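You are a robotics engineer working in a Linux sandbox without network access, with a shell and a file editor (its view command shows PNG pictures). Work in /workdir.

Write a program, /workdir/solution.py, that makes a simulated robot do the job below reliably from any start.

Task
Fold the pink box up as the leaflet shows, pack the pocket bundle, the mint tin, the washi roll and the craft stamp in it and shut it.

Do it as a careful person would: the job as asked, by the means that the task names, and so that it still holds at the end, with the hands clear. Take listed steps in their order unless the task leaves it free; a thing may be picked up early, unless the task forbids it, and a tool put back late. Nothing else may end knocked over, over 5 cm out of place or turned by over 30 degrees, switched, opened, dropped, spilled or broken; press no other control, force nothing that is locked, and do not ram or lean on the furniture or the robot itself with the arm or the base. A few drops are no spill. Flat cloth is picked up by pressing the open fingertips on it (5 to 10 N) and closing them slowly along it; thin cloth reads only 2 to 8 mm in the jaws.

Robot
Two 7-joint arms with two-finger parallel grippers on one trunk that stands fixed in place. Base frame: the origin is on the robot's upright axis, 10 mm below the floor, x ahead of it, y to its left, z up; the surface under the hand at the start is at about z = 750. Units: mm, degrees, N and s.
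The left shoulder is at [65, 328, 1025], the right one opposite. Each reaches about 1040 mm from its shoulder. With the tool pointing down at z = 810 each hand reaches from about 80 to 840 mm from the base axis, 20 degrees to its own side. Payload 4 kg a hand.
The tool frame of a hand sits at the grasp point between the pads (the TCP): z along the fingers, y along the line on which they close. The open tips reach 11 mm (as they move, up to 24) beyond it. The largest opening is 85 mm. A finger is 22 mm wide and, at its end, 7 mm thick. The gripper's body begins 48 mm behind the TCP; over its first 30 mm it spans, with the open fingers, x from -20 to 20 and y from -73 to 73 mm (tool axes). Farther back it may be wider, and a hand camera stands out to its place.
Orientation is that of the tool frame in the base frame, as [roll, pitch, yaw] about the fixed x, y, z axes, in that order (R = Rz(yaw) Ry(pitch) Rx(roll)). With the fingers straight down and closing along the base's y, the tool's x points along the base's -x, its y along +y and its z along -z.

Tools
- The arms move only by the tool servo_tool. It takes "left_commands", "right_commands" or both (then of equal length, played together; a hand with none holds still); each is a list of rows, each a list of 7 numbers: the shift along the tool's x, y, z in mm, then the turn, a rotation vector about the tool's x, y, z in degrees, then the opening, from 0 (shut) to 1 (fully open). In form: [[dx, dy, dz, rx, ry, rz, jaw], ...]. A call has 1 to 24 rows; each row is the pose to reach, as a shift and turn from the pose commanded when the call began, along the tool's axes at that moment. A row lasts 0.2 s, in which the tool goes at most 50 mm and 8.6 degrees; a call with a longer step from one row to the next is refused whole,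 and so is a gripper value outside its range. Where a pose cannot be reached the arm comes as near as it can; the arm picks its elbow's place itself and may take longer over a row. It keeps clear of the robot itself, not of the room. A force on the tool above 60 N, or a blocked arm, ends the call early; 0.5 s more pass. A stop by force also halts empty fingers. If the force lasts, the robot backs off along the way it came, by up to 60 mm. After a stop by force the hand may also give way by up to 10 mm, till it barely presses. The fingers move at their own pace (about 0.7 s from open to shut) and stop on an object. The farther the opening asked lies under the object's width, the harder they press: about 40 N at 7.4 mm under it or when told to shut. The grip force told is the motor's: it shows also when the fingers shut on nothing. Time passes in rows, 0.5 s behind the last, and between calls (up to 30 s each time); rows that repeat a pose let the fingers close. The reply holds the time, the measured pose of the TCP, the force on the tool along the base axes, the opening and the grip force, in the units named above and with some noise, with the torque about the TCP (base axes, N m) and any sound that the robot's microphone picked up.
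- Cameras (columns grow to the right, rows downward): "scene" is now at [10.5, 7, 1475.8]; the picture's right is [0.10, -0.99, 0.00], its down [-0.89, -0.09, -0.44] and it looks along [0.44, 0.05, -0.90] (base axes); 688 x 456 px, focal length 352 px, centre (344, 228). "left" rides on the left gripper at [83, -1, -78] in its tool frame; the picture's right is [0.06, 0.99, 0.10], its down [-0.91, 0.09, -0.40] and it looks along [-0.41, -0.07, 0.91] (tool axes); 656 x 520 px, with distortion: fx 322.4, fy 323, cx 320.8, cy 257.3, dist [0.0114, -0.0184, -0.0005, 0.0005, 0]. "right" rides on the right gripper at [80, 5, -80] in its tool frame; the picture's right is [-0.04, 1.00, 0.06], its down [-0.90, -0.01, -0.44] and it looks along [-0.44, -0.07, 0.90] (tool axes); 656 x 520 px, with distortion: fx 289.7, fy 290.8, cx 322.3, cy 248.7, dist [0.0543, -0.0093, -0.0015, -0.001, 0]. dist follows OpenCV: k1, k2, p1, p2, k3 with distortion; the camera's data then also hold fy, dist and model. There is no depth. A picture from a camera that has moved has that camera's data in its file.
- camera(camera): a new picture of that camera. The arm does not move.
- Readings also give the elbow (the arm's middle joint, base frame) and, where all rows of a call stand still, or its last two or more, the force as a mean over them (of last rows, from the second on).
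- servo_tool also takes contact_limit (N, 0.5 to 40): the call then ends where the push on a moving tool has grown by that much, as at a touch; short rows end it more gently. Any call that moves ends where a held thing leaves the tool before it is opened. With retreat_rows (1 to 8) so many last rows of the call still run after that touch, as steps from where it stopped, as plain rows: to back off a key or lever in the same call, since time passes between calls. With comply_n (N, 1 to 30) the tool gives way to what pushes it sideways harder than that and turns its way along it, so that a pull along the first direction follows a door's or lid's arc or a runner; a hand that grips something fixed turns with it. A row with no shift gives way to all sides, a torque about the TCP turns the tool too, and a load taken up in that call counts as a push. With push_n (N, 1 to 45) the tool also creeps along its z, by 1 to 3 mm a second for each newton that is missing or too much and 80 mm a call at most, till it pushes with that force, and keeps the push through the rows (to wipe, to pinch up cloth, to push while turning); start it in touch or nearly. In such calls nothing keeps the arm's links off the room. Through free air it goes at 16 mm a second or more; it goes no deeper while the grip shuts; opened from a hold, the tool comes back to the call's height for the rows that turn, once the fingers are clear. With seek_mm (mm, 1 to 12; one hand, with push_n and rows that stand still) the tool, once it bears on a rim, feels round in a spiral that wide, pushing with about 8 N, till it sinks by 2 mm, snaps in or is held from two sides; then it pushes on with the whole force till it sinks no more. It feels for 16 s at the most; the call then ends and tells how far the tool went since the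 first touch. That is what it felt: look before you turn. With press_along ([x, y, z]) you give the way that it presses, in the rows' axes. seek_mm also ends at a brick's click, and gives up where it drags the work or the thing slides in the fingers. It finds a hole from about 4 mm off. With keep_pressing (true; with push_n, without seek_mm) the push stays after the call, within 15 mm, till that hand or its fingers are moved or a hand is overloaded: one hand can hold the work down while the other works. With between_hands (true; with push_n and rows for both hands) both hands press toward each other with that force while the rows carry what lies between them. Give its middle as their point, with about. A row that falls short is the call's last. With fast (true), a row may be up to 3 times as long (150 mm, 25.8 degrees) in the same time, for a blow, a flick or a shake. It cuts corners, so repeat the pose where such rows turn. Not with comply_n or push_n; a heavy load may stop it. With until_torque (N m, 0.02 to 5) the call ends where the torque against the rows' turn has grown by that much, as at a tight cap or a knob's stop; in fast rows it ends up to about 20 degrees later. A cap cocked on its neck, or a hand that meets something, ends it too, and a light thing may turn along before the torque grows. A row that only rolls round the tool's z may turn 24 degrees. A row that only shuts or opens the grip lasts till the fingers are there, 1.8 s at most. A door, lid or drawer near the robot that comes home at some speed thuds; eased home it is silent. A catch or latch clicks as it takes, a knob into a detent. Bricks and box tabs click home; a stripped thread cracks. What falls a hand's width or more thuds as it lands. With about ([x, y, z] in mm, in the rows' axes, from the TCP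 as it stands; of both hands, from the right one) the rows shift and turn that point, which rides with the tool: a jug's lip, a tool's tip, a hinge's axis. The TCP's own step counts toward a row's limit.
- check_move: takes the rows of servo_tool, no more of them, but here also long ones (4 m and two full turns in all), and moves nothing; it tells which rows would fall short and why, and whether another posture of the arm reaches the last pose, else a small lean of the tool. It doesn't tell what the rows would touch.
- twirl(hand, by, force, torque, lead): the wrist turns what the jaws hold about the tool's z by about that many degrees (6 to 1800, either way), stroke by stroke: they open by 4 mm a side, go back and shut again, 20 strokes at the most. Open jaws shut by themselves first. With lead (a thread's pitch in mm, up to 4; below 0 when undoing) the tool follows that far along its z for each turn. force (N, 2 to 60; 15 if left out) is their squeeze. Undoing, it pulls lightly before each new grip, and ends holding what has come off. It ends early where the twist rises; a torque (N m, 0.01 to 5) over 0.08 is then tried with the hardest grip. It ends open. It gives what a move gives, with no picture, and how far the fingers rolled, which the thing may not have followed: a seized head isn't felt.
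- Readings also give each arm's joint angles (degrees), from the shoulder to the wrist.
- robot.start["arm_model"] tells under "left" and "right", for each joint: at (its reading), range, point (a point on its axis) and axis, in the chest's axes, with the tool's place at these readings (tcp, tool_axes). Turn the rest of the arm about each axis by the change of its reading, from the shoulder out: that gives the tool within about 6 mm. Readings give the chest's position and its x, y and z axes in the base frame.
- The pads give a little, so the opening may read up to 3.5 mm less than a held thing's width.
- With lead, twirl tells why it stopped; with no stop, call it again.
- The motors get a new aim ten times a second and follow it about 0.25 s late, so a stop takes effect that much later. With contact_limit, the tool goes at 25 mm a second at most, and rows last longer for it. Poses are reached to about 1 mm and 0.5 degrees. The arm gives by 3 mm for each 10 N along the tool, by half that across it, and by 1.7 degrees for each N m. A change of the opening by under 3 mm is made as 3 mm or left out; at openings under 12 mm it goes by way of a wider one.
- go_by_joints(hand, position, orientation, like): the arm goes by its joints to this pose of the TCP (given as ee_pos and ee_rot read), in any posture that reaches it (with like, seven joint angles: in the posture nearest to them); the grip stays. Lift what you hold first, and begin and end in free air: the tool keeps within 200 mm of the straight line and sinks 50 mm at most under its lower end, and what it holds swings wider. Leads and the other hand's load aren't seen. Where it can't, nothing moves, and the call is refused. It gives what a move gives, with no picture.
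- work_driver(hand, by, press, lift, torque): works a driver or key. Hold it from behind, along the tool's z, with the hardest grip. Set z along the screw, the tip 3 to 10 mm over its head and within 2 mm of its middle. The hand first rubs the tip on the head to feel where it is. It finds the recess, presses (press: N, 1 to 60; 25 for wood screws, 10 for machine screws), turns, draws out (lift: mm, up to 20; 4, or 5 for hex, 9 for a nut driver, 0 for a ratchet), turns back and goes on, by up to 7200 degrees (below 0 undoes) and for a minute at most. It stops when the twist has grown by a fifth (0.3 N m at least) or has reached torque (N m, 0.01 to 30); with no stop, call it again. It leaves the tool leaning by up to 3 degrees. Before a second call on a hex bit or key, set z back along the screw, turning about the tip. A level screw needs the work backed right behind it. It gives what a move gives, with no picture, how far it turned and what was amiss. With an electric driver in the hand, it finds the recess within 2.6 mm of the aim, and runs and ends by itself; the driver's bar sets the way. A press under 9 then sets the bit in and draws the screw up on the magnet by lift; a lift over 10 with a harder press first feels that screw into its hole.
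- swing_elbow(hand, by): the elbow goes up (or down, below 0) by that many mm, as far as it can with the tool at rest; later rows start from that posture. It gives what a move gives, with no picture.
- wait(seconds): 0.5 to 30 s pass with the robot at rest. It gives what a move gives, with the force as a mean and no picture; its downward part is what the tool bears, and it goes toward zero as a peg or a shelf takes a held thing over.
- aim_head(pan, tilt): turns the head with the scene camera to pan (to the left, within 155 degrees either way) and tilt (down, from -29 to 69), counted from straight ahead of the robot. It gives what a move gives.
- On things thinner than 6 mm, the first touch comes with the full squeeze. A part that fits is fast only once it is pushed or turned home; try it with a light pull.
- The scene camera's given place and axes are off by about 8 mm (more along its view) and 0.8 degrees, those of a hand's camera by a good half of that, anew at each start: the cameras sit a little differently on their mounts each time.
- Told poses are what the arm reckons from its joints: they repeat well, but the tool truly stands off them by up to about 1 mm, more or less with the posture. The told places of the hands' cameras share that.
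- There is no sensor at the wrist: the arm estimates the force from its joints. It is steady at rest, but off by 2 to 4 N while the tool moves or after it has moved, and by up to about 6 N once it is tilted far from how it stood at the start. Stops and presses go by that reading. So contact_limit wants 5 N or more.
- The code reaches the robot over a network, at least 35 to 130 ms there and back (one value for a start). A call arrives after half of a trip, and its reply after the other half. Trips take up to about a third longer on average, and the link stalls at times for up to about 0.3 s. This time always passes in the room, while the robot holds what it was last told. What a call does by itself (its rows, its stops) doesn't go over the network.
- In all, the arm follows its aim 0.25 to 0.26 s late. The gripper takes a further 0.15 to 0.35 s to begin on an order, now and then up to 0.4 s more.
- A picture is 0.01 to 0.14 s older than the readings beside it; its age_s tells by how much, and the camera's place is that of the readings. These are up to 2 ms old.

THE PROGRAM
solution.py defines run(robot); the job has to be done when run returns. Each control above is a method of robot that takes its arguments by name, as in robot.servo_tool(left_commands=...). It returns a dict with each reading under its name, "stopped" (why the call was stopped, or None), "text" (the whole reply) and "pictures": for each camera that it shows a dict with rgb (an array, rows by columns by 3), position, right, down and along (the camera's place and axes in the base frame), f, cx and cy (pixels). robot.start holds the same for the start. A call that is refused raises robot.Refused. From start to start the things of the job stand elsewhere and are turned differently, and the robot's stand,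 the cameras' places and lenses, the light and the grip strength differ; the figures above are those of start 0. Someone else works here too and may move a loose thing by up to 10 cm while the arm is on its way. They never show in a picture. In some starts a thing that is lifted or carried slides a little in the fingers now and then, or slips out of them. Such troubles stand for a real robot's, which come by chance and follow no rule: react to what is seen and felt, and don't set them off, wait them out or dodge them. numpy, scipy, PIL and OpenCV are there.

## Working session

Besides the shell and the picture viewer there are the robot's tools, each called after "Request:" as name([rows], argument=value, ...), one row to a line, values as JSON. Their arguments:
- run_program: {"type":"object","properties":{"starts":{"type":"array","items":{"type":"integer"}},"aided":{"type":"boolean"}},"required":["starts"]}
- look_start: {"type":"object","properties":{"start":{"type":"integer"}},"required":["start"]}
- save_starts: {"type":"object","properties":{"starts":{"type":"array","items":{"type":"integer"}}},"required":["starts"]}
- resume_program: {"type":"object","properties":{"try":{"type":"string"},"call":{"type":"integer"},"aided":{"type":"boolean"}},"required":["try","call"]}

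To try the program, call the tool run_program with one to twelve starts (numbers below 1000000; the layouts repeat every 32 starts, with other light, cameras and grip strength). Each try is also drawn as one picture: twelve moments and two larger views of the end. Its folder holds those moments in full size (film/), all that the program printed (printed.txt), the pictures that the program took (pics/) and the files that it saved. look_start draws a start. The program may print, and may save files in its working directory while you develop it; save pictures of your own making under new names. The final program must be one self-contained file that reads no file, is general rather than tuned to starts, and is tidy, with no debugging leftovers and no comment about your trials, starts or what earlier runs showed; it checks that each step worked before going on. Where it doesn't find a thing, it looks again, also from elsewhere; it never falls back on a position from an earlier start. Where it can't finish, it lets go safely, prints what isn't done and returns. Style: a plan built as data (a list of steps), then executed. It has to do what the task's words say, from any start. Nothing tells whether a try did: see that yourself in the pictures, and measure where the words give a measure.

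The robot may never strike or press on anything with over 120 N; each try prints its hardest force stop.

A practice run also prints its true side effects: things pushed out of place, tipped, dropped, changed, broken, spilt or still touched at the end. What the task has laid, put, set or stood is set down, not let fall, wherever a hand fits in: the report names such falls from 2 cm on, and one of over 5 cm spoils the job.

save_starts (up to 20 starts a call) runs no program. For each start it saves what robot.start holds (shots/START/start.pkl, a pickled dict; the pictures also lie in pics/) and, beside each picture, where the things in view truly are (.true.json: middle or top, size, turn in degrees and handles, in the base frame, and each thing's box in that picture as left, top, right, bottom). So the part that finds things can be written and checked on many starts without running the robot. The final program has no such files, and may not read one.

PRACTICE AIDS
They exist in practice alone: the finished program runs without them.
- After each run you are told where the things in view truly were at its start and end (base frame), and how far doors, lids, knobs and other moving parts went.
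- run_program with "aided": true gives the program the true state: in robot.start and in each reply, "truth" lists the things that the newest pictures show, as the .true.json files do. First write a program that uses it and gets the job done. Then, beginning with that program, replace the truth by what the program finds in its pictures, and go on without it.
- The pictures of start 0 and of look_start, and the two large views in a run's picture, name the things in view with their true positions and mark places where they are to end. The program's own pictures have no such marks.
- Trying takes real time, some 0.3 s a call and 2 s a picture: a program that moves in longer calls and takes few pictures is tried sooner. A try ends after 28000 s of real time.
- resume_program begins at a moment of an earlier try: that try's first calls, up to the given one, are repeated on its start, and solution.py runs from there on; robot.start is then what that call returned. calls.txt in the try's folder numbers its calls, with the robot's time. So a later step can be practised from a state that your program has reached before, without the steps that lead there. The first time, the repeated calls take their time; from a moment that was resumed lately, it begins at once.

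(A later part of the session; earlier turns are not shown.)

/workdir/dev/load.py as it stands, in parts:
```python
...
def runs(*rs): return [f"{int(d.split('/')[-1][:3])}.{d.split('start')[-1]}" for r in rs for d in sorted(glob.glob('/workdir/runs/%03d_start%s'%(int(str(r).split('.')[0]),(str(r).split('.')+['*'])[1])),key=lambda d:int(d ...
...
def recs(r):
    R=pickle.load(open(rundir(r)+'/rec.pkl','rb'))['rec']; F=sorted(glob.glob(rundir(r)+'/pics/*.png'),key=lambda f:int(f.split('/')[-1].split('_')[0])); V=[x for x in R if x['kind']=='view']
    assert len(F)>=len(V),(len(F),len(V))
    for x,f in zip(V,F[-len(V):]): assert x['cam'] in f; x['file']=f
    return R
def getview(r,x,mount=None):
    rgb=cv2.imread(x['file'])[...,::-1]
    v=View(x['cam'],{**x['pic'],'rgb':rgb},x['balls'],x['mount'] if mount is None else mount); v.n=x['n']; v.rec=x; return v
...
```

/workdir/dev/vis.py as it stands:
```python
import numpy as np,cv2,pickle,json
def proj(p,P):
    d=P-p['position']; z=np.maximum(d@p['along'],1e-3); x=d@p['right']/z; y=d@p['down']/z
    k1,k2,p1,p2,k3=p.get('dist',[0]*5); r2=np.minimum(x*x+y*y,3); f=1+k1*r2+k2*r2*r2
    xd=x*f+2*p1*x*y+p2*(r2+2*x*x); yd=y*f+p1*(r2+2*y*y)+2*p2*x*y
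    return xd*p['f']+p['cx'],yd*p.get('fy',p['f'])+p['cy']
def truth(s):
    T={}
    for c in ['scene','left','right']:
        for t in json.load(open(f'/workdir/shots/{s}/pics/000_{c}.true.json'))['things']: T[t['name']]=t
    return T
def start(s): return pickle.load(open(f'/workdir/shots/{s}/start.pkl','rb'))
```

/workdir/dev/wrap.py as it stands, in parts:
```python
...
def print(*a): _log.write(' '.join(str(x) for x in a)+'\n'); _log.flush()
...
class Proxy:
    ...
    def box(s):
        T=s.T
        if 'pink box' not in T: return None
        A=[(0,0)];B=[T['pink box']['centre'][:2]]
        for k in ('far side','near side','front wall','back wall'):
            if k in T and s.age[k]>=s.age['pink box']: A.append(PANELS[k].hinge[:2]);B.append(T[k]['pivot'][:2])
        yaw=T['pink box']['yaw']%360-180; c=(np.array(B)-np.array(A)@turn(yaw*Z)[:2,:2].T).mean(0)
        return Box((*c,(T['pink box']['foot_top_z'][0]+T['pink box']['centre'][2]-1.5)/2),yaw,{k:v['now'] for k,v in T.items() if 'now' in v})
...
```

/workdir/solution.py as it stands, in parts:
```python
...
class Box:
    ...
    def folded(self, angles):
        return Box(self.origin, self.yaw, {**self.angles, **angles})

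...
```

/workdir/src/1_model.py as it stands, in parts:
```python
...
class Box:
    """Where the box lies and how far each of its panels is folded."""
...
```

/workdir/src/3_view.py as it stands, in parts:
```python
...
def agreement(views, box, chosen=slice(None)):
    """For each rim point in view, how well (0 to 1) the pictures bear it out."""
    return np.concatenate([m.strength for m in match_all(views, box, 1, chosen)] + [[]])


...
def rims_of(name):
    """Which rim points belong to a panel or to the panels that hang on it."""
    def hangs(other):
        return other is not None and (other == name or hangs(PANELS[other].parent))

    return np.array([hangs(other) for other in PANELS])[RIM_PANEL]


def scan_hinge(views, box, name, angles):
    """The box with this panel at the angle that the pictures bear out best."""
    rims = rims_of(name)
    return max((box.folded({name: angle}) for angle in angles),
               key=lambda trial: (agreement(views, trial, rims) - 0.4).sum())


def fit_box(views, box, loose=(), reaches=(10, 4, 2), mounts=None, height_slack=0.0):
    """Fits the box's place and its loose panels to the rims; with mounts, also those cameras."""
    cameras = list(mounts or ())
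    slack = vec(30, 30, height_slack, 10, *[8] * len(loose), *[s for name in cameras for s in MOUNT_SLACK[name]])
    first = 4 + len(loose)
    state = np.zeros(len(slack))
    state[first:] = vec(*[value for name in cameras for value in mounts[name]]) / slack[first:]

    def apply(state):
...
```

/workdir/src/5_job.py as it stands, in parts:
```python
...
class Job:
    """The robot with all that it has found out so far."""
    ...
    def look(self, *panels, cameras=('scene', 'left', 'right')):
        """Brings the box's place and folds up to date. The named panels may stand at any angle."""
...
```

```bash
cd /workdir && cat src/7_pack.py
```

```text
# ---------------------------------------------------------------- packing

# Where each thing goes, with the yaw and tilt at which the fingers clear the walls and the things before it.
Slot = namedtuple('Slot', 'x y yaw tilt')
SLOTS = {
    'pocket bundle': Slot(31, 18, 0, 11),
    'mint tin': Slot(-35, 17, 38, 11),
    'washi roll': Slot(31, -38, 90, -11),
    'craft stamp': Slot(-39, -38, 90, 11),
}
# The load is the thing's edge points along the hand's axes; it fits if it can go to its slot as it is held.
Grip = namedtuple('Grip', 'cost way width pitch load fits')
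WALLS = Solid(vec(0, -2, 0), np.eye(3), vec(164, 148, 1000))
UNDER_LID = Solid(vec(0, -8, 0), np.eye(3), vec(140, 136, 94))
CLEARLY = 0.56                # the support of an outline that leaves no doubt
RIGHT_ASIDE = (-70, -370, 325)


def grip_axes(yaw, pitch=0, tilt=0):
    """A hand pointing down: yawed, pitched about the jaws' line (camera up) and tilted along that line."""
    return turn(yaw * Z) @ down(0, 0, -tilt) @ turn(pitch * Y)


def in_box_frame(box, solid):
    return solid._replace(centre=box.from_base(solid.centre), axes=box.axes.T @ solid.axes)


def other_things(job, name):
    return [thing for other, thing in job.things.items() if other != name]


def room_before_leaflet(job, point):
    return norm((job.table.behind - point)[:, :2]).min(initial=np.inf)


def strain(job, tip, axes):
    """How far a pose of the left hand lies out of easy reach or too near the leaflet."""
    stretch = norm(job.arms.stretch('left', tip, axes))
    room = min(room_before_leaflet(job, job.box.to_base(tip + axes @ (ahead, 0, -100))) for ahead in (0, 83))
    return max(0, stretch - 705, 285 - stretch) + 2 * max(0, 50 - room)


def credible(job, name, thing):
    """Whether a thing can be where it seems to be."""
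    return name in (job.lifted if distance_to(WALLS, job.box.from_base(thing.centre)) < 0 else job.unpacked)


def look_down(job, name, place):
    """Holds the left camera over a place and notes the things that lie flat there."""
    above = job.box.from_base(place) * (1, 1, 0) + 115 * Z
    tip, axes = min(((above - turn(yaw * Z) @ (60 * X), down(yaw)) for yaw in (0, 30, -30, 60, -60, 90, -90)),
                    key=lambda pose: strain(job, *pose))
    job.arms.hop('left', tip, axes)
    things = {other: thing for other, thing in see_things(job.view('left'), job.box, job.table, place).items()
              if credible(job, other, thing) and (other in job.unpacked or thing.support > CLEARLY)}
    job.things.update(things)
    return things.get(name)


def look_around(job, name, place):
    """Circles the left camera over a place and finds a thing there by its shape alone."""
    above, views = job.box.from_base(place) * (1, 1, 0) + 115 * Z, []
    for axes in map(down, (-115, -50, 40, 105)):
        if strain(job, above, axes) < 30:
            job.arms.hop('left', above, axes)
            views.append(job.view('left'))
    thing = views[1:] and see_tumbled(views, job.box, job.table, KINDS[name], place, other_things(job, name))
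    return thing if thing and credible(job, name, thing) else None


def likely_places(job, name):
    """Where it was last, what the head's camera spots, the box and the table beside it; and whether to look around."""
    if name in job.things:
        yield job.things[name].centre, True
        job.survey()
    spots = [point for _, point in sorted(job.spots, key=lambda spot: spot[0] != KINDS[name].cue)]
    beside = [vec(min(job.table.edge[0] + ahead, 740), *job.box.origin[1:]) + left * Y
              for ahead, left in ((120, 190), (300, 190), (120, 390), (300, 390), (340, 0))]
    beside = [place for place in beside if room_before_leaflet(job, place) > 150]
    for around, place in product((False, True), spots + [job.box.origin] + beside):
        yield place, around


def seek(job, name):
    for place, around in likely_places(job, name):
        thing = look_down(job, name, place)
        if thing and norm((thing.centre - place)[:2]) > 25:
            thing = look_down(job, name, thing.centre)
        if job.may_have_tumbled if thing else around:
            clear = thing if thing and thing.support > CLEARLY else None
            thing = look_around(job, name, thing.centre if thing else place) or clear
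            job.may_have_tumbled = True
        if thing:
            job.things[name] = thing
            return in_box_frame(job.box, thing)
    raise Failed(f"the {name} isn't seen")


def choose_grip(job, name, thing):
    """The grip that leaves the fingers the most room, across the thing's width where that goes."""
    others = [in_box_frame(job.box, other) for other in other_things(job, name)]
    side_of_walls = np.sign(distance_to(WALLS, thing.centre))
    grips = []
    for own in [turn(angle * Z) @ X for angle in range(0, 360, 10 if thing.round else 90)] + [Z, -Z]:
        line, width = thing.axes @ own, norm(own * thing.size)
        yaw, slope = yaw_of(np.cross(line, Z)), yaw_of((norm(line[:2]), line[2]))
        if abs(yaw) > 105 or abs(slope) > 38:
            continue
        fits = (abs(thing.axes[2]).max() > cos(12) and norm(thing.axes[2] * thing.size) < 34
                and (thing.round or abs(own[0]) < 0.5))
        for shift, pitch, askew in product((0,) if thing.round else (0, -10, 10), (0, -8, 8, 16, 24), (0, -10, 10)):
            axes = grip_axes(yaw, pitch, slope + askew)
            middle = thing.centre + turn(yaw * Z) @ (shift, 0, -2.5)
            tip = middle + abs(askew) / 4 * Z

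            def flanks(height):
                """The outer sides of the fingers at this height above the table."""
                up = max(0, height - tip[2])
                out = width / 2 + np.interp(up, (0, 8, 45), (7, 14, 32))
                return tip + np.array(list(product((-FINGER, 0, FINGER), (-out, out), [-up]))) @ axes.T

            room = min([(side_of_walls * distance_to(WALLS, flanks(RIM))).min() - 4]
                       + [distance_to(other, flanks(other.centre[2] + 7)).min() for other in others])
            cost = (2 * max(0, 10 - room) + 4 * max(0, 3 - room) + 2 * strain(job, tip + 60 * Z, axes) + abs(pitch) / 2
                    + abs(slope) + abs(askew) + abs(shift) / 2 + abs(yaw - SLOTS[name].yaw) / 30 + 30 * (not fits)
                    + 20 * sum((axes * vain).sum() > 1 + 2 * cos(20) for vain in job.vain_grips) ** 2)
            grips.append(Grip(cost, Way(tip, axes, width + 2 * np.clip(room - 2, 4.5, 10)), width, pitch,
                              (edge_points(thing) - middle) @ grip_axes(yaw, pitch, slope), fits))
    return min(grips, key=lambda grip: grip.cost)


def pick_up(job, name, grip):
    """Tells whether the thing was still there and is now in the jaws."""
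    arms, way, seen_flat = job.arms, grip.way, not job.may_have_tumbled
    job.may_have_tumbled = True
    job.vain_grips.append(way.axes)
    arms.go('right', RIGHT_ASIDE)
    arms.hop('left', way.tip - 56 * way.axes[:, 2], way.axes, gap=way.gap)
    if seen_flat and not still_there(job.view('left'), KINDS[name], job.things[name]):
        job.vain_grips.pop()
        return False
    if not arms.go('left', way, stride=5, contact_limit=8):
        arms.go('left', Way(way.tip, gap=grip.width - 7, rows=6))
        if arms.grips('left') and arms.gap('left') < grip.width + 6:
            arms.carrying, job.vain_grips = way._replace(gap=None), []
            job.lifted.add(name)
            return True
        arms.go('left', way._replace(rows=5))
    arms.go('left', way.tip - 56 * way.axes[:, 2], stride=15)
    job.may_have_tumbled = seen_flat          # next time it is looked at in the other way
    return False


def carry_to(job, name, grip, spot, axes):
    """Carries the held thing low to the box, high over its wall, and down till it touches."""
    arms, load = job.arms, grip.load @ axes.T
    tip = spot - (*load.mean(0)[:2], load[:, 2].min())
    hang = max(-(grip.load @ hand[2]).min() for hand in (grip.way.axes, axes))
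    start, low, high = grip.way.tip * (1, 1, 0), grip.way.tip[2] + 31, max(CROSSING, RIM + 9 + hang)
    beside = start * min(1, 135 / abs(start).max())
    try:
        arms.go('left', Way(start + low * Z, stride=12), beside + low * Z, beside + high * Z,
                Way((*tip[:2], high), axes), stride=25)
        job.hover('left', vec(*tip[:2], high), axes, gap=None)
        arms.go('left', Way(tip + 8 * Z, stride=5), Way(tip - Z, stride=1.5), contact_limit=7)
    finally:
        job.things[name] = job.things[name]._replace(centre=job.box.to_base(arms.tip('left')))
    if not arms.grips('left'):
        raise Failed('it slipped out of the fingers')
    short = arms.tip('left')[2] - tip[2]
    if short > 24:
        raise Failed('something is in its way')
    arms.carrying = None
    arms.go('left', Way(arms.tip('left'), gap=arms.gap('left') + 8, rows=5))
    arms.go('left', arms.tip('left') - (22 if grip.fits else 50) * axes[:, 2], stride=6)
    job.may_have_tumbled = short > 7


def set_in_box(job, name, grip):
    slot = SLOTS[name]
    carry_to(job, name, grip, vec(slot.x, slot.y, CARD), grip_axes(slot.yaw, grip.pitch, slot.tilt))


def lay_flat(job, name, thing, grip):
    """Sets a tumbled thing on a clear spot beside the box, leaning so that it settles on a broad face."""
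    def face_up(face):
        """The hand leans toward the box: leaning toward its shoulder would flip the wrist over."""
        lean = yaw_of((face[2], norm(face[:2]))) - yaw_of((thing.size[2], thing.size[1])) + 14
        axes = turn(lean * unit(np.cross(face, Z))) @ grip.way.axes
        return turn((90 - yaw_of(axes[:, 2])) * Z) @ axes if lean > 0 else grip.way.axes

    def awkwardness(axes):
        camera_behind, _, camera_low = np.maximum(0, -axes[:, 0])
        return yaw_of((-axes[2, 2], norm(axes[:2, 2]))) + 60 * camera_behind + 100 * camera_low

    axes = min(face_up(thing.axes[:, 2]), face_up(-thing.axes[:, 2]), key=awkwardness)
    taken = job.box.from_base([point for _, point in job.spots] + [job.box.origin]
                              + [other.centre for other in other_things(job, name)])
    spots = [vec(x, y, 0) for x, y in product(range(-100, 130, 20), range(220, 330, 20))
             if on_table(job.table, job.box.to_base((x - 60, y, 0)))]
    spot = max(spots, key=lambda spot: min(norm(taken - spot + 15 * Y).min(), 100) - strain(job, spot + 60 * Z, axes)
               - norm(spot) / 20)
    carry_to(job, name, grip, spot, axes)


def in_the_way(thing, name):
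    """Whether a thing lies in another's slot, or where the fingers go that bring that one."""
    slot, kind = SLOTS[name], KINDS[name]
    return any(distance_to(Solid(vec(slot.x, slot.y, 0), turn(slot.yaw * Z), *shape), edge_points(thing)).min() < 0
               for shape in ((kind.size + (8, 8, 200), kind.round), (vec(2 * FINGER + 4, kind.size[1] + 34, 200),)))


def pack(job, name):
    """Moves a thing till it is seen in the box, out of the way of the lid and of the things still to come.

    One that has slipped into the box is taken up and set down again, if the fingers can get at it.
    """
    to_come, set_down = [other for other in job.unpacked if other != name], False
    for attempt in range(8):
        thing = seek(job, name)
        in_slot = norm(thing.centre[:2] - SLOTS[name][:2]) < 8 + 2 * attempt and thing.centre[2] < 19
        leaves_room = in_slot or not any(in_the_way(thing, other) for other in to_come)
        under_lid = distance_to(UNDER_LID, edge_points(thing)).max() < 2.5 * max(0, attempt - 2)
        if (set_down or attempt > 2) and leaves_room and under_lid:
            job.unpacked, job.may_have_tumbled = to_come, False
            return
        grip = choose_grip(job, name, thing)
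        if not pick_up(job, name, grip):
            continue
        if grip.fits:
            set_in_box(job, name, grip)
            set_down = True
        else:
            lay_flat(job, name, thing, grip)
    raise Failed(f"the {name} isn't in its place")
```

```bash
cd /workdir && cat src/4_table.py
```

```text
# ---------------------------------------------------------------- seeing the table and the things

# The inset is how far the clearest outline (the stamp's printed frame) lies inside the rim.
Kind = namedtuple('Kind', 'cue round size inset least_support')
KINDS = {
    'pocket bundle': Kind('green', False, vec(59, 45.5, 18.5), 0, 0.44),
    'mint tin': Kind('green', True, vec(49.5, 49.5, 20), 0, 0.55),
    'washi roll': Kind('yellow', True, vec(44, 44, 18), 0, 0.55),
    'craft stamp': Kind('print', False, vec(50, 28, 20), 2, 0.47),
}
THING_HEIGHT = 19.0
STENCIL = 44                  # half the side of a square that holds any of them
Solid = namedtuple('Solid', 'centre axes size round support', defaults=(False, 0))
Table = namedtuple('Table', 'edge yaw behind')


def tint(chart, near):
    """Greenness and yellowness of each cell, counted from the table's colour in the near cells."""
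    chroma = chart.colour[..., 1:2] - chart.colour[..., ::2]
    return chroma - np.median(chroma[near & chart.seen], 0)


def ink(chart):
    """How much (0 to 1) each cell looks like a thin dark line."""
    grey = blur(chart.colour.mean(-1), 2 / chart.step)
    return np.clip((blur(grey, 5 / chart.step) - grey - 0.03) / 0.1, 0, 1)


def foreign(chart, box, ahead):
    """The wide areas ahead of the table's edge that are neither table nor box, such as the leaflet."""
    card = chart.covered_by(box)
    differs = (norm(blur(tint(chart, chart.grown(card, 90) & ~card), 3 / chart.step)) > 0.09) | (ink(chart) > 0.1)
    differs &= ahead & chart.seen & ~chart.grown(card, 12)
    _, labels, stats, _ = cv2.connectedComponentsWithStats(np.uint8(chart.grown(differs, 3)))
    wide = differs & (stats[:, 2:4].max(1) * chart.step > 240)[labels]
    return ~chart.grown(~chart.grown(wide, 100), 97)


def survey_table(view, box):
    """A point on the table's front edge, the yaw of that edge, and the outline of what stands behind."""
    chart = Map(view, box.origin, 450, 2.5)
    valid = chart.seen & ~chart.grown(chart.covered_by(box), 12)
    slope = np.clip(norm(np.gradient(chart.colour, axis=0)) / 0.12, 0, 1)
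    layers = np.float32(np.dstack([slope * valid, valid]))
    size, lines = len(slope), []
    for yaw in span(-20, 20, 0.4):
        shear = np.tan(np.radians(yaw))
        summed = cv2.warpAffine(layers, np.float32([[1, 0, 0], [shear, 1, -shear * (size // 2)]]),
                                (size, size)).sum(1)[:size // 2 - 15]
        lines += [(score, row, yaw) for row, score in enumerate(summed[:, 0] / (summed[:, 1] + 20))]
    good = 0.7 * max(lines)[0]
    nearest = max(row for score, row, _ in lines if score > good)
    _, row, yaw = max(line for line in lines if line[1] > nearest - 6)
    behind = foreign(chart, box, chart.points[..., 0] > box.origin[0])
    return Table(chart.points[row, size // 2], yaw, chart.points[behind])


def on_table(table, points):
    return (points - table.edge) @ turn(table.yaw * Z)[:, 0] > 12


def cue_maps(chart, near):
    """How strongly each cell looks like the middle of a green, a yellow or a printed thing."""
    green, yellow = np.moveaxis(tint(chart, near), -1, 0)
    green = np.clip((green - 0.15) / 0.2, 0, 1)
    yellow = np.clip((yellow - 0.1) / 0.4, 0, 1) * (1 - green)
    return {'green': green, 'yellow': yellow, 'print': ink(chart)}


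def spot_things(view, box, table, names):
    """Rough places of these things on the table, as pairs of cue and point, the likeliest first."""
    chart = Map(view, box.origin + vec(0, 200, THING_HEIGHT / 2), 550, 2.5)
    card = chart.covered_by(box)
    ahead = on_table(table, chart.points)
    free = ahead & ~chart.grown(card, 7) & ~chart.grown(foreign(chart, box, ahead) | ~chart.seen, 12)
    cues = cue_maps(chart, chart.grown(card, 90) & ~card)
    cues['print'] *= box.from_base(chart.points)[..., 1] > -60        # the lid's shadow looks like print
    edges = np.clip(norm(np.dstack(np.gradient(chart.colour, axis=(0, 1)))) / 0.06 - 0.6, 0.001, 1)
    spots = []
    for cue in (kind.cue for name, kind in KINDS.items() if name in names):
        blob = blur(cues[cue] * free, 13 / chart.step)
        (xx, xy), (_, yy) = (np.gradient(part) for part in np.gradient(blob))
        roundness = -(xx + yy) - np.hypot(xx - yy, 2 * xy)
        cell = np.unravel_index(np.argmax(roundness * free), blob.shape)
        if blob[cell] > 0.08:
            middle = chart.points[cell]
            for _ in range(4):
                near = free & (norm(chart.points - middle) < 38)
                middle = np.average(chart.points[near], 0, edges[near])
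            spots.append((cue, middle))
            free &= norm(chart.points - middle) > 42
    return spots


def distance_to(solid, points):
    """How far points lie outside a block or a disc."""
    local = abs((points - solid.centre) @ solid.axes)
    if solid.round:
        local[..., :2] = norm(local[..., :2])[..., None] * (1, 0)
    beyond = local - solid.size / 2
    return norm(np.maximum(beyond, 0)) + np.minimum(beyond.max(-1), 0)


@lru_cache(maxsize=None)
def mark_edges(is_round, count=24, as_prism=False):
    """Points on the edges of a solid of size 1, the piece of edge at each, and the two faces that meet there.

    The count is that on an edge or a quarter circle. As a prism, a disc also has edges across its rim.
    """
    if is_round:
        ring = [turn(k * 90 / count * Z) @ X for k in range(4 * count + 1)]
        marks = [((a + b) / 2, np.cross(a, b) * np.pi / 4 / count, (a, b)) for b in (Z, -Z) for a in ring[1:]]
        marks += [(unit(a + b) / 2, Z, (a, b)) for a, b in zip(ring, ring[1:]) if as_prism]
    else:
        marks = [((a + b + k * np.cross(a, b)) / 2, np.cross(a, b) / count, (a, b))
                 for a, b in combinations((X, Y, Z, -X, -Y, -Z), 2) if a @ b == 0
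                 for k in np.linspace(-1, 1, count) * (0.97 - 1 / count)]
    return [np.array(column) for column in zip(*marks)]


def edge_points(solid, count=24):
    return solid.centre + (mark_edges(solid.round, count)[0] * solid.size) @ solid.axes.T


def upper_edges(solid):
    """Points on the edges that show from above, and the doubled direction there, as long as the piece of edge."""
    _, pieces, faces = mark_edges(solid.round)
    shows = np.clip((faces @ solid.axes[2]).max(1) / 0.3 - 0.4, 0, 1)
    x, y, _ = solid.axes @ (pieces * solid.size).T
    doubled = np.column_stack([y * y - x * x, -2 * x * y]) * (shows / (np.hypot(x, y) + 1e-9))[:, None]
    return edge_points(solid)[shows > 0], doubled[shows > 0]


def sharp_edges(chart):
    """For each cell the doubled direction of the edge there, of length 0 (none, or a soft shadow) to 1."""
    layers = chart.colour @ np.float32([[1, 1, 1], [4, -4, 0], [0, 3, -3]]).T / 3
    along_x, along_y = np.gradient(blur(layers, 0.6) - blur(layers, 2), axis=(0, 1))
    xx, xy, yy = (blur((a * b).sum(-1), 0.8) for a, b in ((along_x, along_x), (along_x, along_y), (along_y, along_y)))
    energy = xx + yy
    floor = 0.3 * blur(energy, 2.5) + 4 * np.median(energy[chart.seen])
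    return np.float32(np.dstack([xx - yy, 2 * xy]) * (chart.seen / (energy + floor))[..., None])


def match_outline(chart, edges, kind, sizes, yaws, likely):
    """The flat-lying thing whose outline lies best on the edges, among the likely cells."""
    inner = (slice(STENCIL, -STENCIL),) * 2
    found = []
    for size, yaw in product(sizes, [0] if kind.round else yaws):
        axes = turn(yaw * Z)
        points, doubled = upper_edges(Solid(STENCIL, axes, size - 2 * kind.inset, kind.round))
        stencil = np.zeros((2 * STENCIL + 1, 2 * STENCIL + 1, 2), np.float32)
        np.add.at(stencil, tuple(np.round(points[:, :2]).astype(int).T), unit(doubled) / len(points))
        scores = cv2.matchTemplate(edges, stencil, cv2.TM_CCORR) * likely[inner]
        _, score, _, (column, row) = cv2.minMaxLoc(scores)
        found.append(Solid(chart.points[inner][row, column] - THING_HEIGHT / 2 * Z, axes, size, kind.round, score))
    return max(found, key=lambda thing: thing.support)


def floor_under(box, place):
    return box.origin[2] + CARD * (abs(box.from_base(place)[:2]).max() < 80)


def see_things(view, box, table, place):
    """The things that a close picture shows lying flat within 130 mm of a place."""
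    chart = Map(view, vec(*place[:2], floor_under(box, place) + THING_HEIGHT), 130 + STENCIL, 1)
    edges, free = sharp_edges(chart), on_table(table, chart.points)
    cues = cue_maps(chart, free & ~chart.covered_by(box))
    green, printed = (blur(cues[cue] * chart.seen, 14) > 0.09 for cue in ('green', 'print'))
    grey = chart.colour.mean(-1)
    printed &= blur(abs(grey - blur(grey, 3)), 5) > 0.085
    ring = cv2.circle(np.zeros((35, 35)), (17, 17), 16, 1, 2)
    yellow = cv2.filter2D(chart.colour @ (0, 1, -1), -1, ring / ring.sum()) > 0.38
    things = {}
    # The tin's lid may glare white, so it is known by its shape.
    for name, likely in (('washi roll', yellow), ('mint tin', ~yellow), ('pocket bundle', green),
                         ('craft stamp', printed & ~green)):
        kind = KINDS[name]
        thing = match_outline(chart, edges, kind, np.outer(span(0.92, 1.08, 0.041), kind.size), range(0, 180, 4),
                              free & likely)
        if thing.support > kind.least_support:
            things[name] = thing
            free &= distance_to(thing, chart.points) > 3
    return things


def still_there(view, kind, thing):
    """Whether a flat-lying thing is where it was seen."""
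    chart = Map(view, thing.centre + THING_HEIGHT / 2 * Z, 4 + STENCIL, 1)
    return match_outline(chart, sharp_edges(chart), kind, np.outer((0.98, 1, 1.03), thing.size),
                         yaw_of(thing.axes[:, 0]) + span(-4, 4, 2), chart.seen).support > 0.62 * thing.support


# ---------------------------------------------------------------- seeing a thing that has tumbled

SEARCHED = 140                # half the side of the square that is searched
CLUTTER = 0.3                 # how well an edge has to show before it counts for a pose


def card_slabs(box):
    """The panels as solids."""
    slabs = []
    for panel, (axes, shift) in zip(PANELS.values(), box.frames().values()):
        low, high = vec(*panel.outline.min(0), 0), vec(*panel.outline.max(0), CARD)
        slabs.append(Solid(axes @ (low + high) / 2 + shift, axes, high - low))
    return slabs


class Witness:
    """What one view tells about poses of a thing: edges that nothing else explains, and card that isn't pink."""

    def __init__(self, view, box, table, place, others):
        chart = Map(view, place + THING_HEIGHT * Z, SEARCHED + 50, 1)
        self.eye, self.corner, self.side = np.float32(view.position), np.float32(chart.points[0, 0]), len(chart.seen)
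        depth = card_depth(stacked_frames(box), view.position, chart.points.reshape(-1, 3))
        card = self.eye[2] + unit(chart.points - self.eye)[..., 2] * depth.reshape(chart.seen.shape)
        cover = card                  # the height below which a point is hidden
        for other in others:
            outline = cv2.convexHull(np.column_stack(self.cells(*edge_points(other).T)[::-1]))
            cover = np.maximum(cover, cv2.fillConvexPoly(np.zeros_like(cover), outline, other.centre[2]))
        printed_rings = [other._replace(size=other.size - (9, 9, 0)) for other in others if other.round]
        known = np.vstack([edge_points(solid, 80) for solid in card_slabs(box) + others + printed_rings])
        unexplained = ~chart.grown(self.marked(known[known[:, 2] > cover[self.cells(*known.T)] - 6]), 3)
        bare_card = ~chart.grown(np.isinf(card) | (cover > card), 2)
        pink = np.median(chart.pink[bare_card]) if bare_card.sum() > 2000 else -np.inf
        off_colour = np.clip((pink - blur(chart.pink, 1.5) - 0.15) / 0.1, 0, 1) * bare_card
        self.layers = np.dstack([sharp_edges(chart) * unexplained[..., None], unexplained, off_colour])
        telling = (chart.seen & on_table(table, view.on_level(chart.points, place[2]))
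                   & ~chart.grown(self.marked(table.behind), 15))
        self.cover = np.where(telling, cover, np.inf)
        self.evidence = self.layers

    def cells(self, x, y, z):
        scale = (self.corner[2] - self.eye[2]) / (z - self.eye[2])
        return tuple(np.int32(np.clip(eye - corner + 0.5 + (value - eye) * scale, 0, self.side - 1))
                     for value, eye, corner in zip((x, y), self.eye, self.corner))

    def marked(self, points):
        mask = np.zeros((self.side, self.side), bool)
        mask[self.cells(*points.T)] = True
        return mask

    def soften(self, sigma):
        self.evidence = blur(self.layers, sigma)
        self.evidence[..., :2] *= np.hypot(1, sigma / 1.4)

    def support(self, wire_frame, centres, axes):
        """For each pose, about the length of the edges that should show and do, less some for those that don't."""
        marks, pieces, faces = wire_frame
        offsets, middles = axes.transpose(1, 0, 2) @ marks.T, centres.T[..., None]
        x, y, z = middles + offsets
        cells = self.cells(x, y, z)
        eye = np.einsum('ni,nij->nj', self.eye - centres, axes)
        first, second = (eye @ face.T > (marks * face).sum(1) for face in faces.transpose(1, 0, 2))
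        sharp = faces.prod(1).sum(1) < 0.5
        shows = np.where(sharp, first | second, first ^ second) & (z > self.cover[cells] - 3)
        dx, dy, dz = axes.transpose(1, 0, 2) @ pieces.T
        dz /= z - self.eye[2]
        dx, dy = dx - (x - self.eye[0]) * dz, dy - (y - self.eye[1]) * dz
        length = np.sqrt(dx * dx + dy * dy + 1e-6)
        square, slanting, unexplained, _ = self.evidence[cells].transpose(2, 0, 1)
        off_colour = self.evidence[..., 3][self.cells(*middles + 0.8 * offsets)]
        borne_out = (square * (dy * dy - dx * dx) - 2 * slanting * dx * dy) / length
        return ((borne_out + (off_colour / 4 - CLUTTER * unexplained) * length) * shows).sum(1)


def settled(thing, box):
    """A thing lies on a face unless it clearly leans, and on the floor unless it is well above it."""
    up = max((*thing.axes.T, *-thing.axes.T), key=lambda axis: axis[2])
    if up[2] > cos(13):
        thing = thing._replace(axes=Rotation.align_vectors([Z], [up])[0].as_matrix() @ thing.axes)
    above_floor = edge_points(thing)[:, 2].min() - floor_under(box, thing.centre)
    return thing._replace(centre=thing.centre - above_floor * Z) if above_floor < 7 else thing


def see_tumbled(views, box, table, kind, place, others):
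    """The pose, any way up, in which a thing's edges agree with pictures from several sides, if there is one.

    Poses (centre, quaternion, scale) are drawn at random; ever fewer of the best climb on ever sharper edges.
    """
    place, chance, count = vec(*place[:2], box.origin[2]), np.random.default_rng(0), 200000
    witnesses = [Witness(view, box, table, place, others) for view in views]
    marks, pieces, faces = mark_edges(kind.round, 6, as_prism=True)
    marks, pieces, faces = np.float32(marks * kind.size), np.float32(pieces * kind.size), np.float32(faces)

    def rate(poses):
        if len(poses) > 500:
            return np.concatenate([rate(half) for half in np.array_split(poses, 2)])
        centres = np.float32(poses[:, :3])
        axes = np.float32(Rotation.from_quat(poses[:, 3:7]).as_matrix() * poses[:, 7:, None])
        clash = np.maximum(0, place[2] - 2 - centres[:, 2] - (axes[:, 2] @ marks.T).min(1))
        clash += sum(np.maximum(0, 7 - distance_to(other, centres)) for other in others)
        return np.mean([witness.support((marks, pieces, faces), centres, axes) for witness in witnesses], 0) - 4 * clash

    angles = chance.uniform(-180, 180, (count, 3))
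    angles = np.where(chance.random((count, 3)) < (0.5, 0.6, 0), angles // 90 * 90, angles)
    turns = Rotation.from_euler('xyz', angles, degrees=True)
    heights = np.clip(chance.uniform(-25, 30, count), 1, 22) - (turns.as_matrix()[:, 2] @ marks.T).min(1)
    shifts = np.column_stack([chance.uniform(-SEARCHED, SEARCHED, (count, 2)), heights])
    poses = np.column_stack([place + shifts, turns.as_quat(), np.ones(count)])
    for kept, sigma, steps in ((count, 3, 0), (5000, 2.5, 14), (600, 1.5, 30), (80, 0.6, 80)):
        for witness in witnesses:
            witness.soften(sigma)
        poses = poses[:kept]
        ratings = rate(poses)
        for _ in range(steps):
            stride = chance.uniform(0.2, 1, (kept, 1)) * (0.5 + sigma) * vec(1, 1, 1, *[0.03] * 4, 0.015)
            trials = chance.normal(poses, stride)
            trials[:, 7] = np.clip(trials[:, 7], 0.92, 1.08)
            tried = rate(trials)
            poses, ratings = np.where((tried > ratings)[:, None], trials, poses), np.maximum(tried, ratings)
        poses = poses[np.argsort(-ratings)]
    centre, quaternion, scale = np.split(poses[0], (3, 7))
    thing = Solid(centre, Rotation.from_quat(quaternion).as_matrix(), kind.size * scale, kind.round, ratings.max())
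    return settled(thing, box) if thing.support > 32 else None
```

```bash
cd /workdir && cp -r src dev/src_086 && cp solution.py dev/solution_086.py && python3 - <<'E'
import re
p='src/3_view.py'; s=open(p).read()
old=s[s.index('def scan_hinge'):s.index('def fit_box')]
new='''def scan_hinge(views, box, name, angles):
    """The box with this panel at the angle that the pictures bear out best, by its rims and those that it hides."""
    own = rims_of(name)

    def merit(trial):
        borne_out = sum((agreement(views, trial, rims) - 0.4).sum() for rims in (own, slice(None)))
        return borne_out - 0.01 * abs(trial.angles[name] - box.angles[name])

    return max((box.folded({name: angle}) for angle in angles), key=merit)


'''
open(p,'w').write(s.replace(old,new))
E
cat dev/fin.py; cat dev/wrap.py | head -120; ls runs | tail -30
```

```text
# helpers for runs of the final build (no rec.pkl): views from pics + json
exec(open('/workdir/dev/load.py').read())
def fview(r,n):
    f=glob.glob(rundir(r)+f'/pics/{n:03d}_*.png')[0]; cam=f[:-4].split('_')[-1]
    p=json.load(open(f[:-3]+'json')); p['rgb']=cv2.imread(f)[...,::-1]
    return View(cam,p,np.zeros((0,4)),np.zeros(6))
def fnums(r,cam): return sorted(int(f.split('/')[-1].split('_')[0]) for f in glob.glob(rundir(r)+f'/pics/*_{cam}.png'))

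# ======== dev wrapper
import pickle,base64,traceback,time
_log=open('log.txt','w')
def print(*a): _log.write(' '.join(str(x) for x in a)+'\n'); _log.flush()
TN=lambda n:n.replace('pink box ','').replace('left','far').replace('right','near').replace('lid ','')
def fmt(v,d=0): return '['+','.join(f'{x:.{d}f}' for x in v)+']'
class Proxy:
    def __init__(s,r):
        s.r=r; s.n=0; s.Refused=r.Refused; s.start=r.start; s.T={}; s.age={}; s.clock=0; s.job=None; s.old={}; s.note(r.start)
    def note(s,x):
        t=x.get('truth') or []; t=t['things'] if isinstance(t,dict) else t
        for k in t: s.T[TN(k['name'])]=k; s.age[TN(k['name'])]=s.n
        s.clock=x.get('clock',s.clock)
    def box(s):
        T=s.T
        if 'pink box' not in T: return None
        A=[(0,0)];B=[T['pink box']['centre'][:2]]
        for k in ('far side','near side','front wall','back wall'):
            if k in T and s.age[k]>=s.age['pink box']: A.append(PANELS[k].hinge[:2]);B.append(T[k]['pivot'][:2])
        yaw=T['pink box']['yaw']%360-180; c=(np.array(B)-np.array(A)@turn(yaw*Z)[:2,:2].T).mean(0)
        return Box((*c,(T['pink box']['foot_top_z'][0]+T['pink box']['centre'][2]-1.5)/2),yaw,{k:v['now'] for k,v in T.items() if 'now' in v})
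    def __getattr__(s,k):
        f=getattr(s.r,k)
        def g(**a):
            try: x=f(**a)
            except s.Refused as e: print('  REFUSED',k,e); raise
            s.n+=1; s.note(x)
            for h in HANDS:
                if h+'_joint angles' in x:
                    fl=x[h+'_joint angles'][5]<-10
                    if fl!=s.old.get('fl'+h,False): print(f'  #{s.n}',h,'FLIPPED' if fl else 'unflipped',fmt(x[h+'_joint angles']))
                    s.old['fl'+h]=fl
            ex=' | '.join(l for l in x['text'].split('\n') if l and not l.startswith(('clock','stops so far','left_','right_','chest','head pan','left joints allow','right joints allow','hardest press')))
            if k!='camera' and ex and 'as much as was asked' not in ex: print(f'  #{s.n} NOTE',ex.replace('the commanded pose is now the measured one','')[:170])
            if k in('servo_tool','wait') and s.job:
                A=s.job.arms; old=A.reading; A.reading=x
                an={''.join(w[0] for w in k.split()):v['now'] for k,v in s.T.items() if 'now' in v and k!='far wing'}
                if 'far wing' in s.T: an['Fw']=s.T['far wing']['now']
                ch={k:v for k,v in an.items() if abs(v-s.old.get(k,0))>1.9}; s.old.update(ch)
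                t=s.box(); bx=''
                if t is not None:
                    d=vec(*s.job.box.from_base(t.origin)[:2],t.yaw-s.job.box.yaw); q=vec(*t.origin[:2],t.yaw)
                    if norm(q-s.old.get('box',0))>1.4: s.old['box']=q; bx='box'+fmt(d,1)
                for k2 in KINDS:
                    if k2 in s.T:
                        q=vec(*s.T[k2]['centre'])
                        if norm(q-s.old.get(k2,q))>1.9 or k2 not in s.old: s.old[k2]=q; bx+=f" {k2.split()[1]}{fmt(s.job.box.from_base(q))}{s.T[k2]['yaw']-s.job.box.yaw:.0f}"+(f"/tilt{s.T[k2]['tilt']:.0f}" if s.T[k2].get('tilt') else '')
                print(f'    .{s.n}',*[f"{h[0]}{fmt(A.tip(h),1)} F{fmt(A.force(h))}"+(f" g{A.gap(h):.1f}/{x[h+'_finger_force']:.0f}" if A.gap(h)>1 else '') for h in HANDS if h+'_commands' in a],*[f'{k}={v:.0f}' for k,v in ch.items()],bx); A.reading=old
            return x
        return g
REC=[]
_view=Job.view
def view(s,c):
    v=_view(s,c); v.n=s.robot.n
    REC.append(dict(kind='view',n=v.n,cam=c,pic={k:x for k,x in v.picture.items() if k!='rgb'},balls=v.balls,mount=s.mounts[c].copy(),T=dict(s.robot.T),box=vars(s.box.folded({})),table=s.table and tuple(s.table),unpacked=list(s.unpacked))); return v
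Job.view=view
def cmp(s,panels=()):
    t=s.robot.box(); b=s.box; o=f"#{s.robot.n} t={s.robot.clock:.0f} {fmt(b.origin)}{b.yaw:.1f}"
    if s.views: a=agreement(s.views,b); o+=f" s{a.sum()/(len(a)+1e-9):.2f}"
    if t is None: return o+' '+' '.join(f"{k}={b.angles[k]:.0f}" for k in panels)
    return o+f" e{fmt([*(b.origin-t.origin),b.yaw-t.yaw],1)} "+' '.join(f"{k}={b.angles[k]:.0f}/{t.angles[k]:.0f}" for k in PANELS if k in panels or (abs(b.angles[k]-t.angles[k])>7 and s.robot.age.get(k,0)>s.robot.n-3))
_look=Job.look
def look(s,*p,**k):
    r=dict(kind='look',panels=p,before=vars(s.box.folded({})),loose=list(s.loose),mounts={c:m.copy() for c,m in s.mounts.items()}); REC.append(r)
    try: x=_look(s,*p,**k)
    finally:
        t=s.robot.box(); r.update(views=[v.n for v in s.views],true=t and vars(t),after=vars(s.box.folded({})),fresh=[k for k,n in s.robot.age.items() if n>s.robot.n-len(s.views)]); print('  look',cmp(s,p))
    if t and CHEAT:
        if norm((t.origin-s.box.origin)[:2])>(4 if s.mounts['left'].any() else 35): s.box.origin[:2]=t.origin[:2]; s.box.yaw=t.yaw; print('  CHEAT pose')
        for n in p:
            if abs(t.angles[n]-s.box.angles[n])>6 and n in r['fresh']: s.box.angles[n]=t.angles[n]; print('  CHEAT',n)
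        x=[s.box.angles[n] for n in p]
    return x
Job.look=look
_see=see_things
def see_things(view,box,table,place):
    f=_see(view,box,table,place); REC[-1]['place']=place; T=REC[-1]['T']
    print(f'  thing #{view.n} at',fmt(box.from_base(place)[:2]),*[f"{n.split()[1]} {t.support:.2f}"+(fmt((t.centre-T[n]['centre'])[:2]) if n in T else '@'+fmt(box.from_base(t.centre)[:2])) for n,t in f.items()]); return f
_still=still_there
def still_there(view,kind,thing):
    x=_still(view,kind,thing); REC[-1]['still2']=tuple(thing)
    if not x: print('not there:',view.n)
    return x
_tum=see_tumbled
def see_tumbled(views,box,table,kind,place,others):
    t0=time.time(); t=_tum(views,box,table,kind,place,others); n=[k for k in KINDS if KINDS[k] is kind][0]; T=REC[-1]['T'].get(n)
    REC.append(dict(kind='tumbled',views=[v.n for v in views],name=n,place=place,others=[tuple(o) for o in others],box=vars(box.folded({})),T=REC[-1]['T']))
    if t is None: print(f'3D #{views[-1].n} {n.split()[1]} none'); return t
    print(f'3D #{views[-1].n} {n.split()[1]} s{t.support:.0f}',fmt(box.from_base(t.centre)),f'tilt{np.degrees(np.arccos(min(1,abs(t.axes[2,2])))):.0f}'+(f"/{T.get('tilt')} e{fmt(t.centre-T['centre'])}" if T else ''),f'{time.time()-t0:.0f}s'); return t
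_cg=choose_grip
def choose_grip(job,name,thing):
    g=_cg(job,name,thing); print(f'  grip cost {g.cost:.0f} w{g.width:.0f} gap{g.way.gap:.0f} pitch{g.pitch} fits{int(g.fits)}',fmt(g.way.tip),'y',fmt(g.way.axes[:,1],2)); return g
_mt=cv2.matchTemplate
def _mt2(a,b,m):
    x=_mt(a,b,m)
    if m==cv2.TM_CCOEFF_NORMED: print('  lid print',round(float(x[10:15,10:15].max()),2),round(float(x.max()),2),cv2.minMaxLoc(x)[3])
    return x
cv2.matchTemplate=_mt2
def run(robot):
    P=Proxy(robot); first=0
    if STATE:
        st=pickle.loads(base64.b64decode(STATE)); first=st['step']; P.n=st['n']; P.start={**st['reading'],'arm_model':st['model']}
    job=P.job=Job(P)
    if STATE:
        job.believe(Box(**st['box'])); job.arms.aim=st['aim']; vars(job).update(st['job']); job.table=st['table'] and Table(*st['table'])
        job.views=[job.view('scene')]; job.things={k:Solid(*v) for k,v in st.get('things',{}).items()}
    ST={}
    def wrap(i,f):
        def g(job,*a):
            ST.setdefault(i,pickle.dumps(dict(step=i,things={k:tuple(v) for k,v in job.things.items()},n=P.n,reading={k:v for k,v in job.arms.reading.items() if k not in('pictures','truth')},model=job.arms.model,box=vars(job.box),aim=job.arms.aim,table=job.table and (*job.table[:2],job.table[2][::5].astype('f4')),job={k:v for k,v in vars(job).items() if k not in('robot','box','arms','views','table','things')})))
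            print(f'== {i} {f.__name__}',*a,cmp(job)); f(job,*a)
        return g
    try: carry_out(job,[(t,wrap(i,f),*a) for i,(t,f,*a) in enumerate(PLAN)][first:LAST])
    except Exception: print('CRASH',traceback.format_exc())
    print('== end',cmp(job,PANELS))
    pickle.dump(dict(rec=REC,states=ST),open('rec.pkl','wb'))
076_start167
076_start169
076_start170
076_start172
076_start173
076_start174
077_start256
077_start259
077_start261
077_start263
077_start264
077_start266
077_start267
077_start271
077_start272
077_start273
077_start274
077_start275
086_start1026
086_start1031
086_start1044
086_start1084
086_start1085
086_start1086
086_start1126
086_start1131
086_start1139
086_start1141
086_start1150
086_start271
```

```bash
cd /workdir && cat dev/load.py dev/relook.py; nproc
```

```text
import glob,sys,time,pickle,json,os
for f in sorted(glob.glob('/workdir/src/[0-9]*.py')): exec(compile(open(f).read(),f,'exec'))
sys.path.insert(0,'/workdir/dev')
from vis import truth,start
np.set_printoptions(precision=1,suppress=True,linewidth=170)
_S=start(3)
class Stub: pass
def arms_of(reading,box=None,model=None):
    r=Stub(); r.start={'arm_model':model or _S['arm_model'],**reading}; return Arms(r,box or Box())
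def draw(view,box,scale=2,reach=2):
    im=cv2.resize(view.picture['rgb'][...,::-1].copy(),None,fx=scale,fy=scale,interpolation=cv2.INTER_CUBIC)
    m=match_rims(view,box,reach)
    if m is None: return im
    A,T=stacked_frames(box); px=view.project(np.einsum('nij,nj->ni',A[m.panel],m.point)+T[m.panel])
    for p,s in zip(px,m.strength): cv2.circle(im,tuple(int(round(x)) for x in (p+.5)*scale-.5),1,(0,255,0) if s>.6 else (255,0,0),-1)
    return im
def runs(*rs): return [f"{int(d.split('/')[-1][:3])}.{d.split('start')[-1]}" for r in rs for d in sorted(glob.glob('/workdir/runs/%03d_start%s'%(int(str(r).split('.')[0]),(str(r).split('.')+['*'])[1])),key=lambda d:int(d.split('start')[-1]))]
def rundir(r): r=runs(r)[0].split('.'); return f'/workdir/runs/{int(r[0]):03d}_start{r[1]}'
def recs(r):
    R=pickle.load(open(rundir(r)+'/rec.pkl','rb'))['rec']; F=sorted(glob.glob(rundir(r)+'/pics/*.png'),key=lambda f:int(f.split('/')[-1].split('_')[0])); V=[x for x in R if x['kind']=='view']
    assert len(F)>=len(V),(len(F),len(V))
    for x,f in zip(V,F[-len(V):]): assert x['cam'] in f; x['file']=f
    return R
def getview(r,x,mount=None):
    rgb=cv2.imread(x['file'])[...,::-1]
    v=View(x['cam'],{**x['pic'],'rgb':rgb},x['balls'],x['mount'] if mount is None else mount); v.n=x['n']; v.rec=x; return v
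def vrecs(r): return {x['n']:x for x in recs(r) if x['kind']=='view'}
def sheet(ims,cols,f='/workdir/v/a.png'):
    H=max(i.shape[0] for i in ims);W=max(i.shape[1] for i in ims); M=np.zeros((-(-len(ims)//cols)*H,cols*W,3),'u1')
    for k,i in enumerate(ims): M[k//cols*H:k//cols*H+i.shape[0],k%cols*W:k%cols*W+i.shape[1]]=i
    cv2.imwrite(f,M)
def edge_res(V,box,D):
    A,T=stacked_frames(box)
    for m in match_all(V,box,3):
        px=m.view.project(np.einsum('nij,nj->ni',A[m.panel],m.point)+T[m.panel]); r=((m.pixel-px)*m.across).sum(1)/((m.slack-.5)/.6)
        for k,p,x,s in zip(m.panel,m.point,r,m.strength):
            i=np.argmin(norm((RIM_POINT-p)[:,:2])+99*(RIM_PANEL!=k)); o=RIM_OUT[i]
            if s>.6: D.setdefault((list(PANELS)[k].replace('near ','').replace('far ',''),round(float(o[0]*np.sign(p[0])),2)+0,round(float(o[1]),2)+0),[]).append(x)
    return D
exec(open('/workdir/dev/load.py').read())
# relook.py run... : redo all looks offline, print the bad ones
for r in runs(*sys.argv[1:]):
    R=recs(r); VR={x['n']:x for x in R if x['kind']=='view'}; E=[]; S=[]; t0=time.time()
    for L in R:
        if L['kind']!='look' or not L['mounts']['left'].any() or not L['true']: continue
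        j=Job.__new__(Job); t=Box(**L['true']); j.box=Box(**L['before']); j.loose=list(L['loose']); V=[getview(r,VR[n]) for n in L['views']]; it=iter(V); j.view=lambda c:next(it)
        try: j.look(*L['panels'],cameras=[v.camera for v in V])
        except Failed as e: print(L['views'][-1],e); continue
        b=j.box; e=[*(b.origin-t.origin)[:2],b.yaw-t.yaw]; E.append(e); S.append(support(V,b))
        bad=[f"{k}{'*'*(k in L['panels'])}={b.angles[k]:.0f}/{t.angles[k]:.0f}" for k in PANELS if k in L['fresh'] and abs(b.angles[k]-t.angles[k])>(3.5 if k in L['panels'] else 7) and k!='wall top']
        if bad or norm(vec(*e[:2]))>1.8 or S[-1]<.8: print(L['views'][-1],len(V),vec(*e),f'{S[-1]:.2f}',*bad)
    print('run',r,'n',len(E),'rms',np.sqrt(np.mean(np.square(E),0)),'support',np.mean(S).round(2),'s/look',round((time.time()-t0)/len(E),1))
2
```

```bash
cd /workdir && cat > dev/relook2.py <<'E'
exec(open('/workdir/dev/load.py').read())
cv2.setNumThreads(1)
for r in runs(*sys.argv[1:]):
    R=recs(r); VR={x['n']:x for x in R if x['kind']=='view'}; n=0; t0=time.time()
    for L in R:
        if L['kind']!='look' or not L['panels']: continue
        j=Job.__new__(Job); j.box=Box(**L['before']); j.loose=list(L['loose']); V=[getview(r,VR[n]) for n in L['views']]; it=iter(V); j.view=lambda c:next(it)
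        try: j.look(*L['panels'],cameras=[v.camera for v in V])
        except Failed as e: print(r,L['views'][-1],e); continue
        n+=1
        for k in L['panels']:
            if abs(j.box.angles[k]-L['after']['angles'][k])>2: print(' ',r,L['views'][-1],k,'exp %.0f old %.0f new %.0f'%(L['before']['angles'][k],L['after']['angles'][k],j.box.angles[k]),'true',L['true'] and k in L['fresh'] and round(L['true']['angles'][k]),flush=True)
    print('run',r,n,round((time.time()-t0)/max(n,1),1),'s/look',flush=True)
E
(timeout 560 python3 dev/relook2.py 86.271 86.1026 86.1031 86.1044 86.1084 86.1085 > /tmp/a.txt 2>&1 & timeout 560 python3 dev/relook2.py 86.1086 86.1126 86.1131 86.1139 86.1141 86.1150 > /tmp/b.txt 2>&1; wait); cat /tmp/a.txt /tmp/b.txt
```

```text
  86.271 235 near wing exp 25 old 15 new 20 true None
run 86.271 32 1.5 s/look
  86.1026 245 near wing exp 25 old 10 new 15 true None
run 86.1026 33 1.5 s/look
  86.1031 108 far back ear exp -5 old -11 new -2 true None
run 86.1031 31 1.5 s/look
  86.1044 236 near wing exp 25 old 12 new 17 true None
run 86.1044 32 1.5 s/look
  86.1084 260 near wing exp 25 old 34 new 36 true None
run 86.1084 32 1.6 s/look
  86.1085 235 near wing exp 25 old 12 new 17 true None
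run 86.1085 32 1.6 s/look
  86.1086 236 near wing exp 25 old 17 new 20 true None
run 86.1086 31 1.5 s/look
  86.1126 101 far back ear exp -10 old -11 new 2 true None
  86.1126 236 near wing exp 25 old 17 new 21 true None
run 86.1126 31 1.5 s/look
  86.1131 236 near wing exp 25 old 10 new 18 true None
  86.1131 254 near wing exp 94 old 108 new 105 true None
run 86.1131 32 1.5 s/look
  86.1139 139 far front ear exp 90 old 5 new 93 true None
  86.1139 246 near wing exp 25 old 15 new 18 true None
run 86.1139 33 1.5 s/look
run 86.1141 31 1.6 s/look
  86.1150 101 far back ear exp -8 old -12 new 3 true None
  86.1150 235 near wing exp 25 old 14 new 16 true None
run 86.1150 32 1.6 s/look
```

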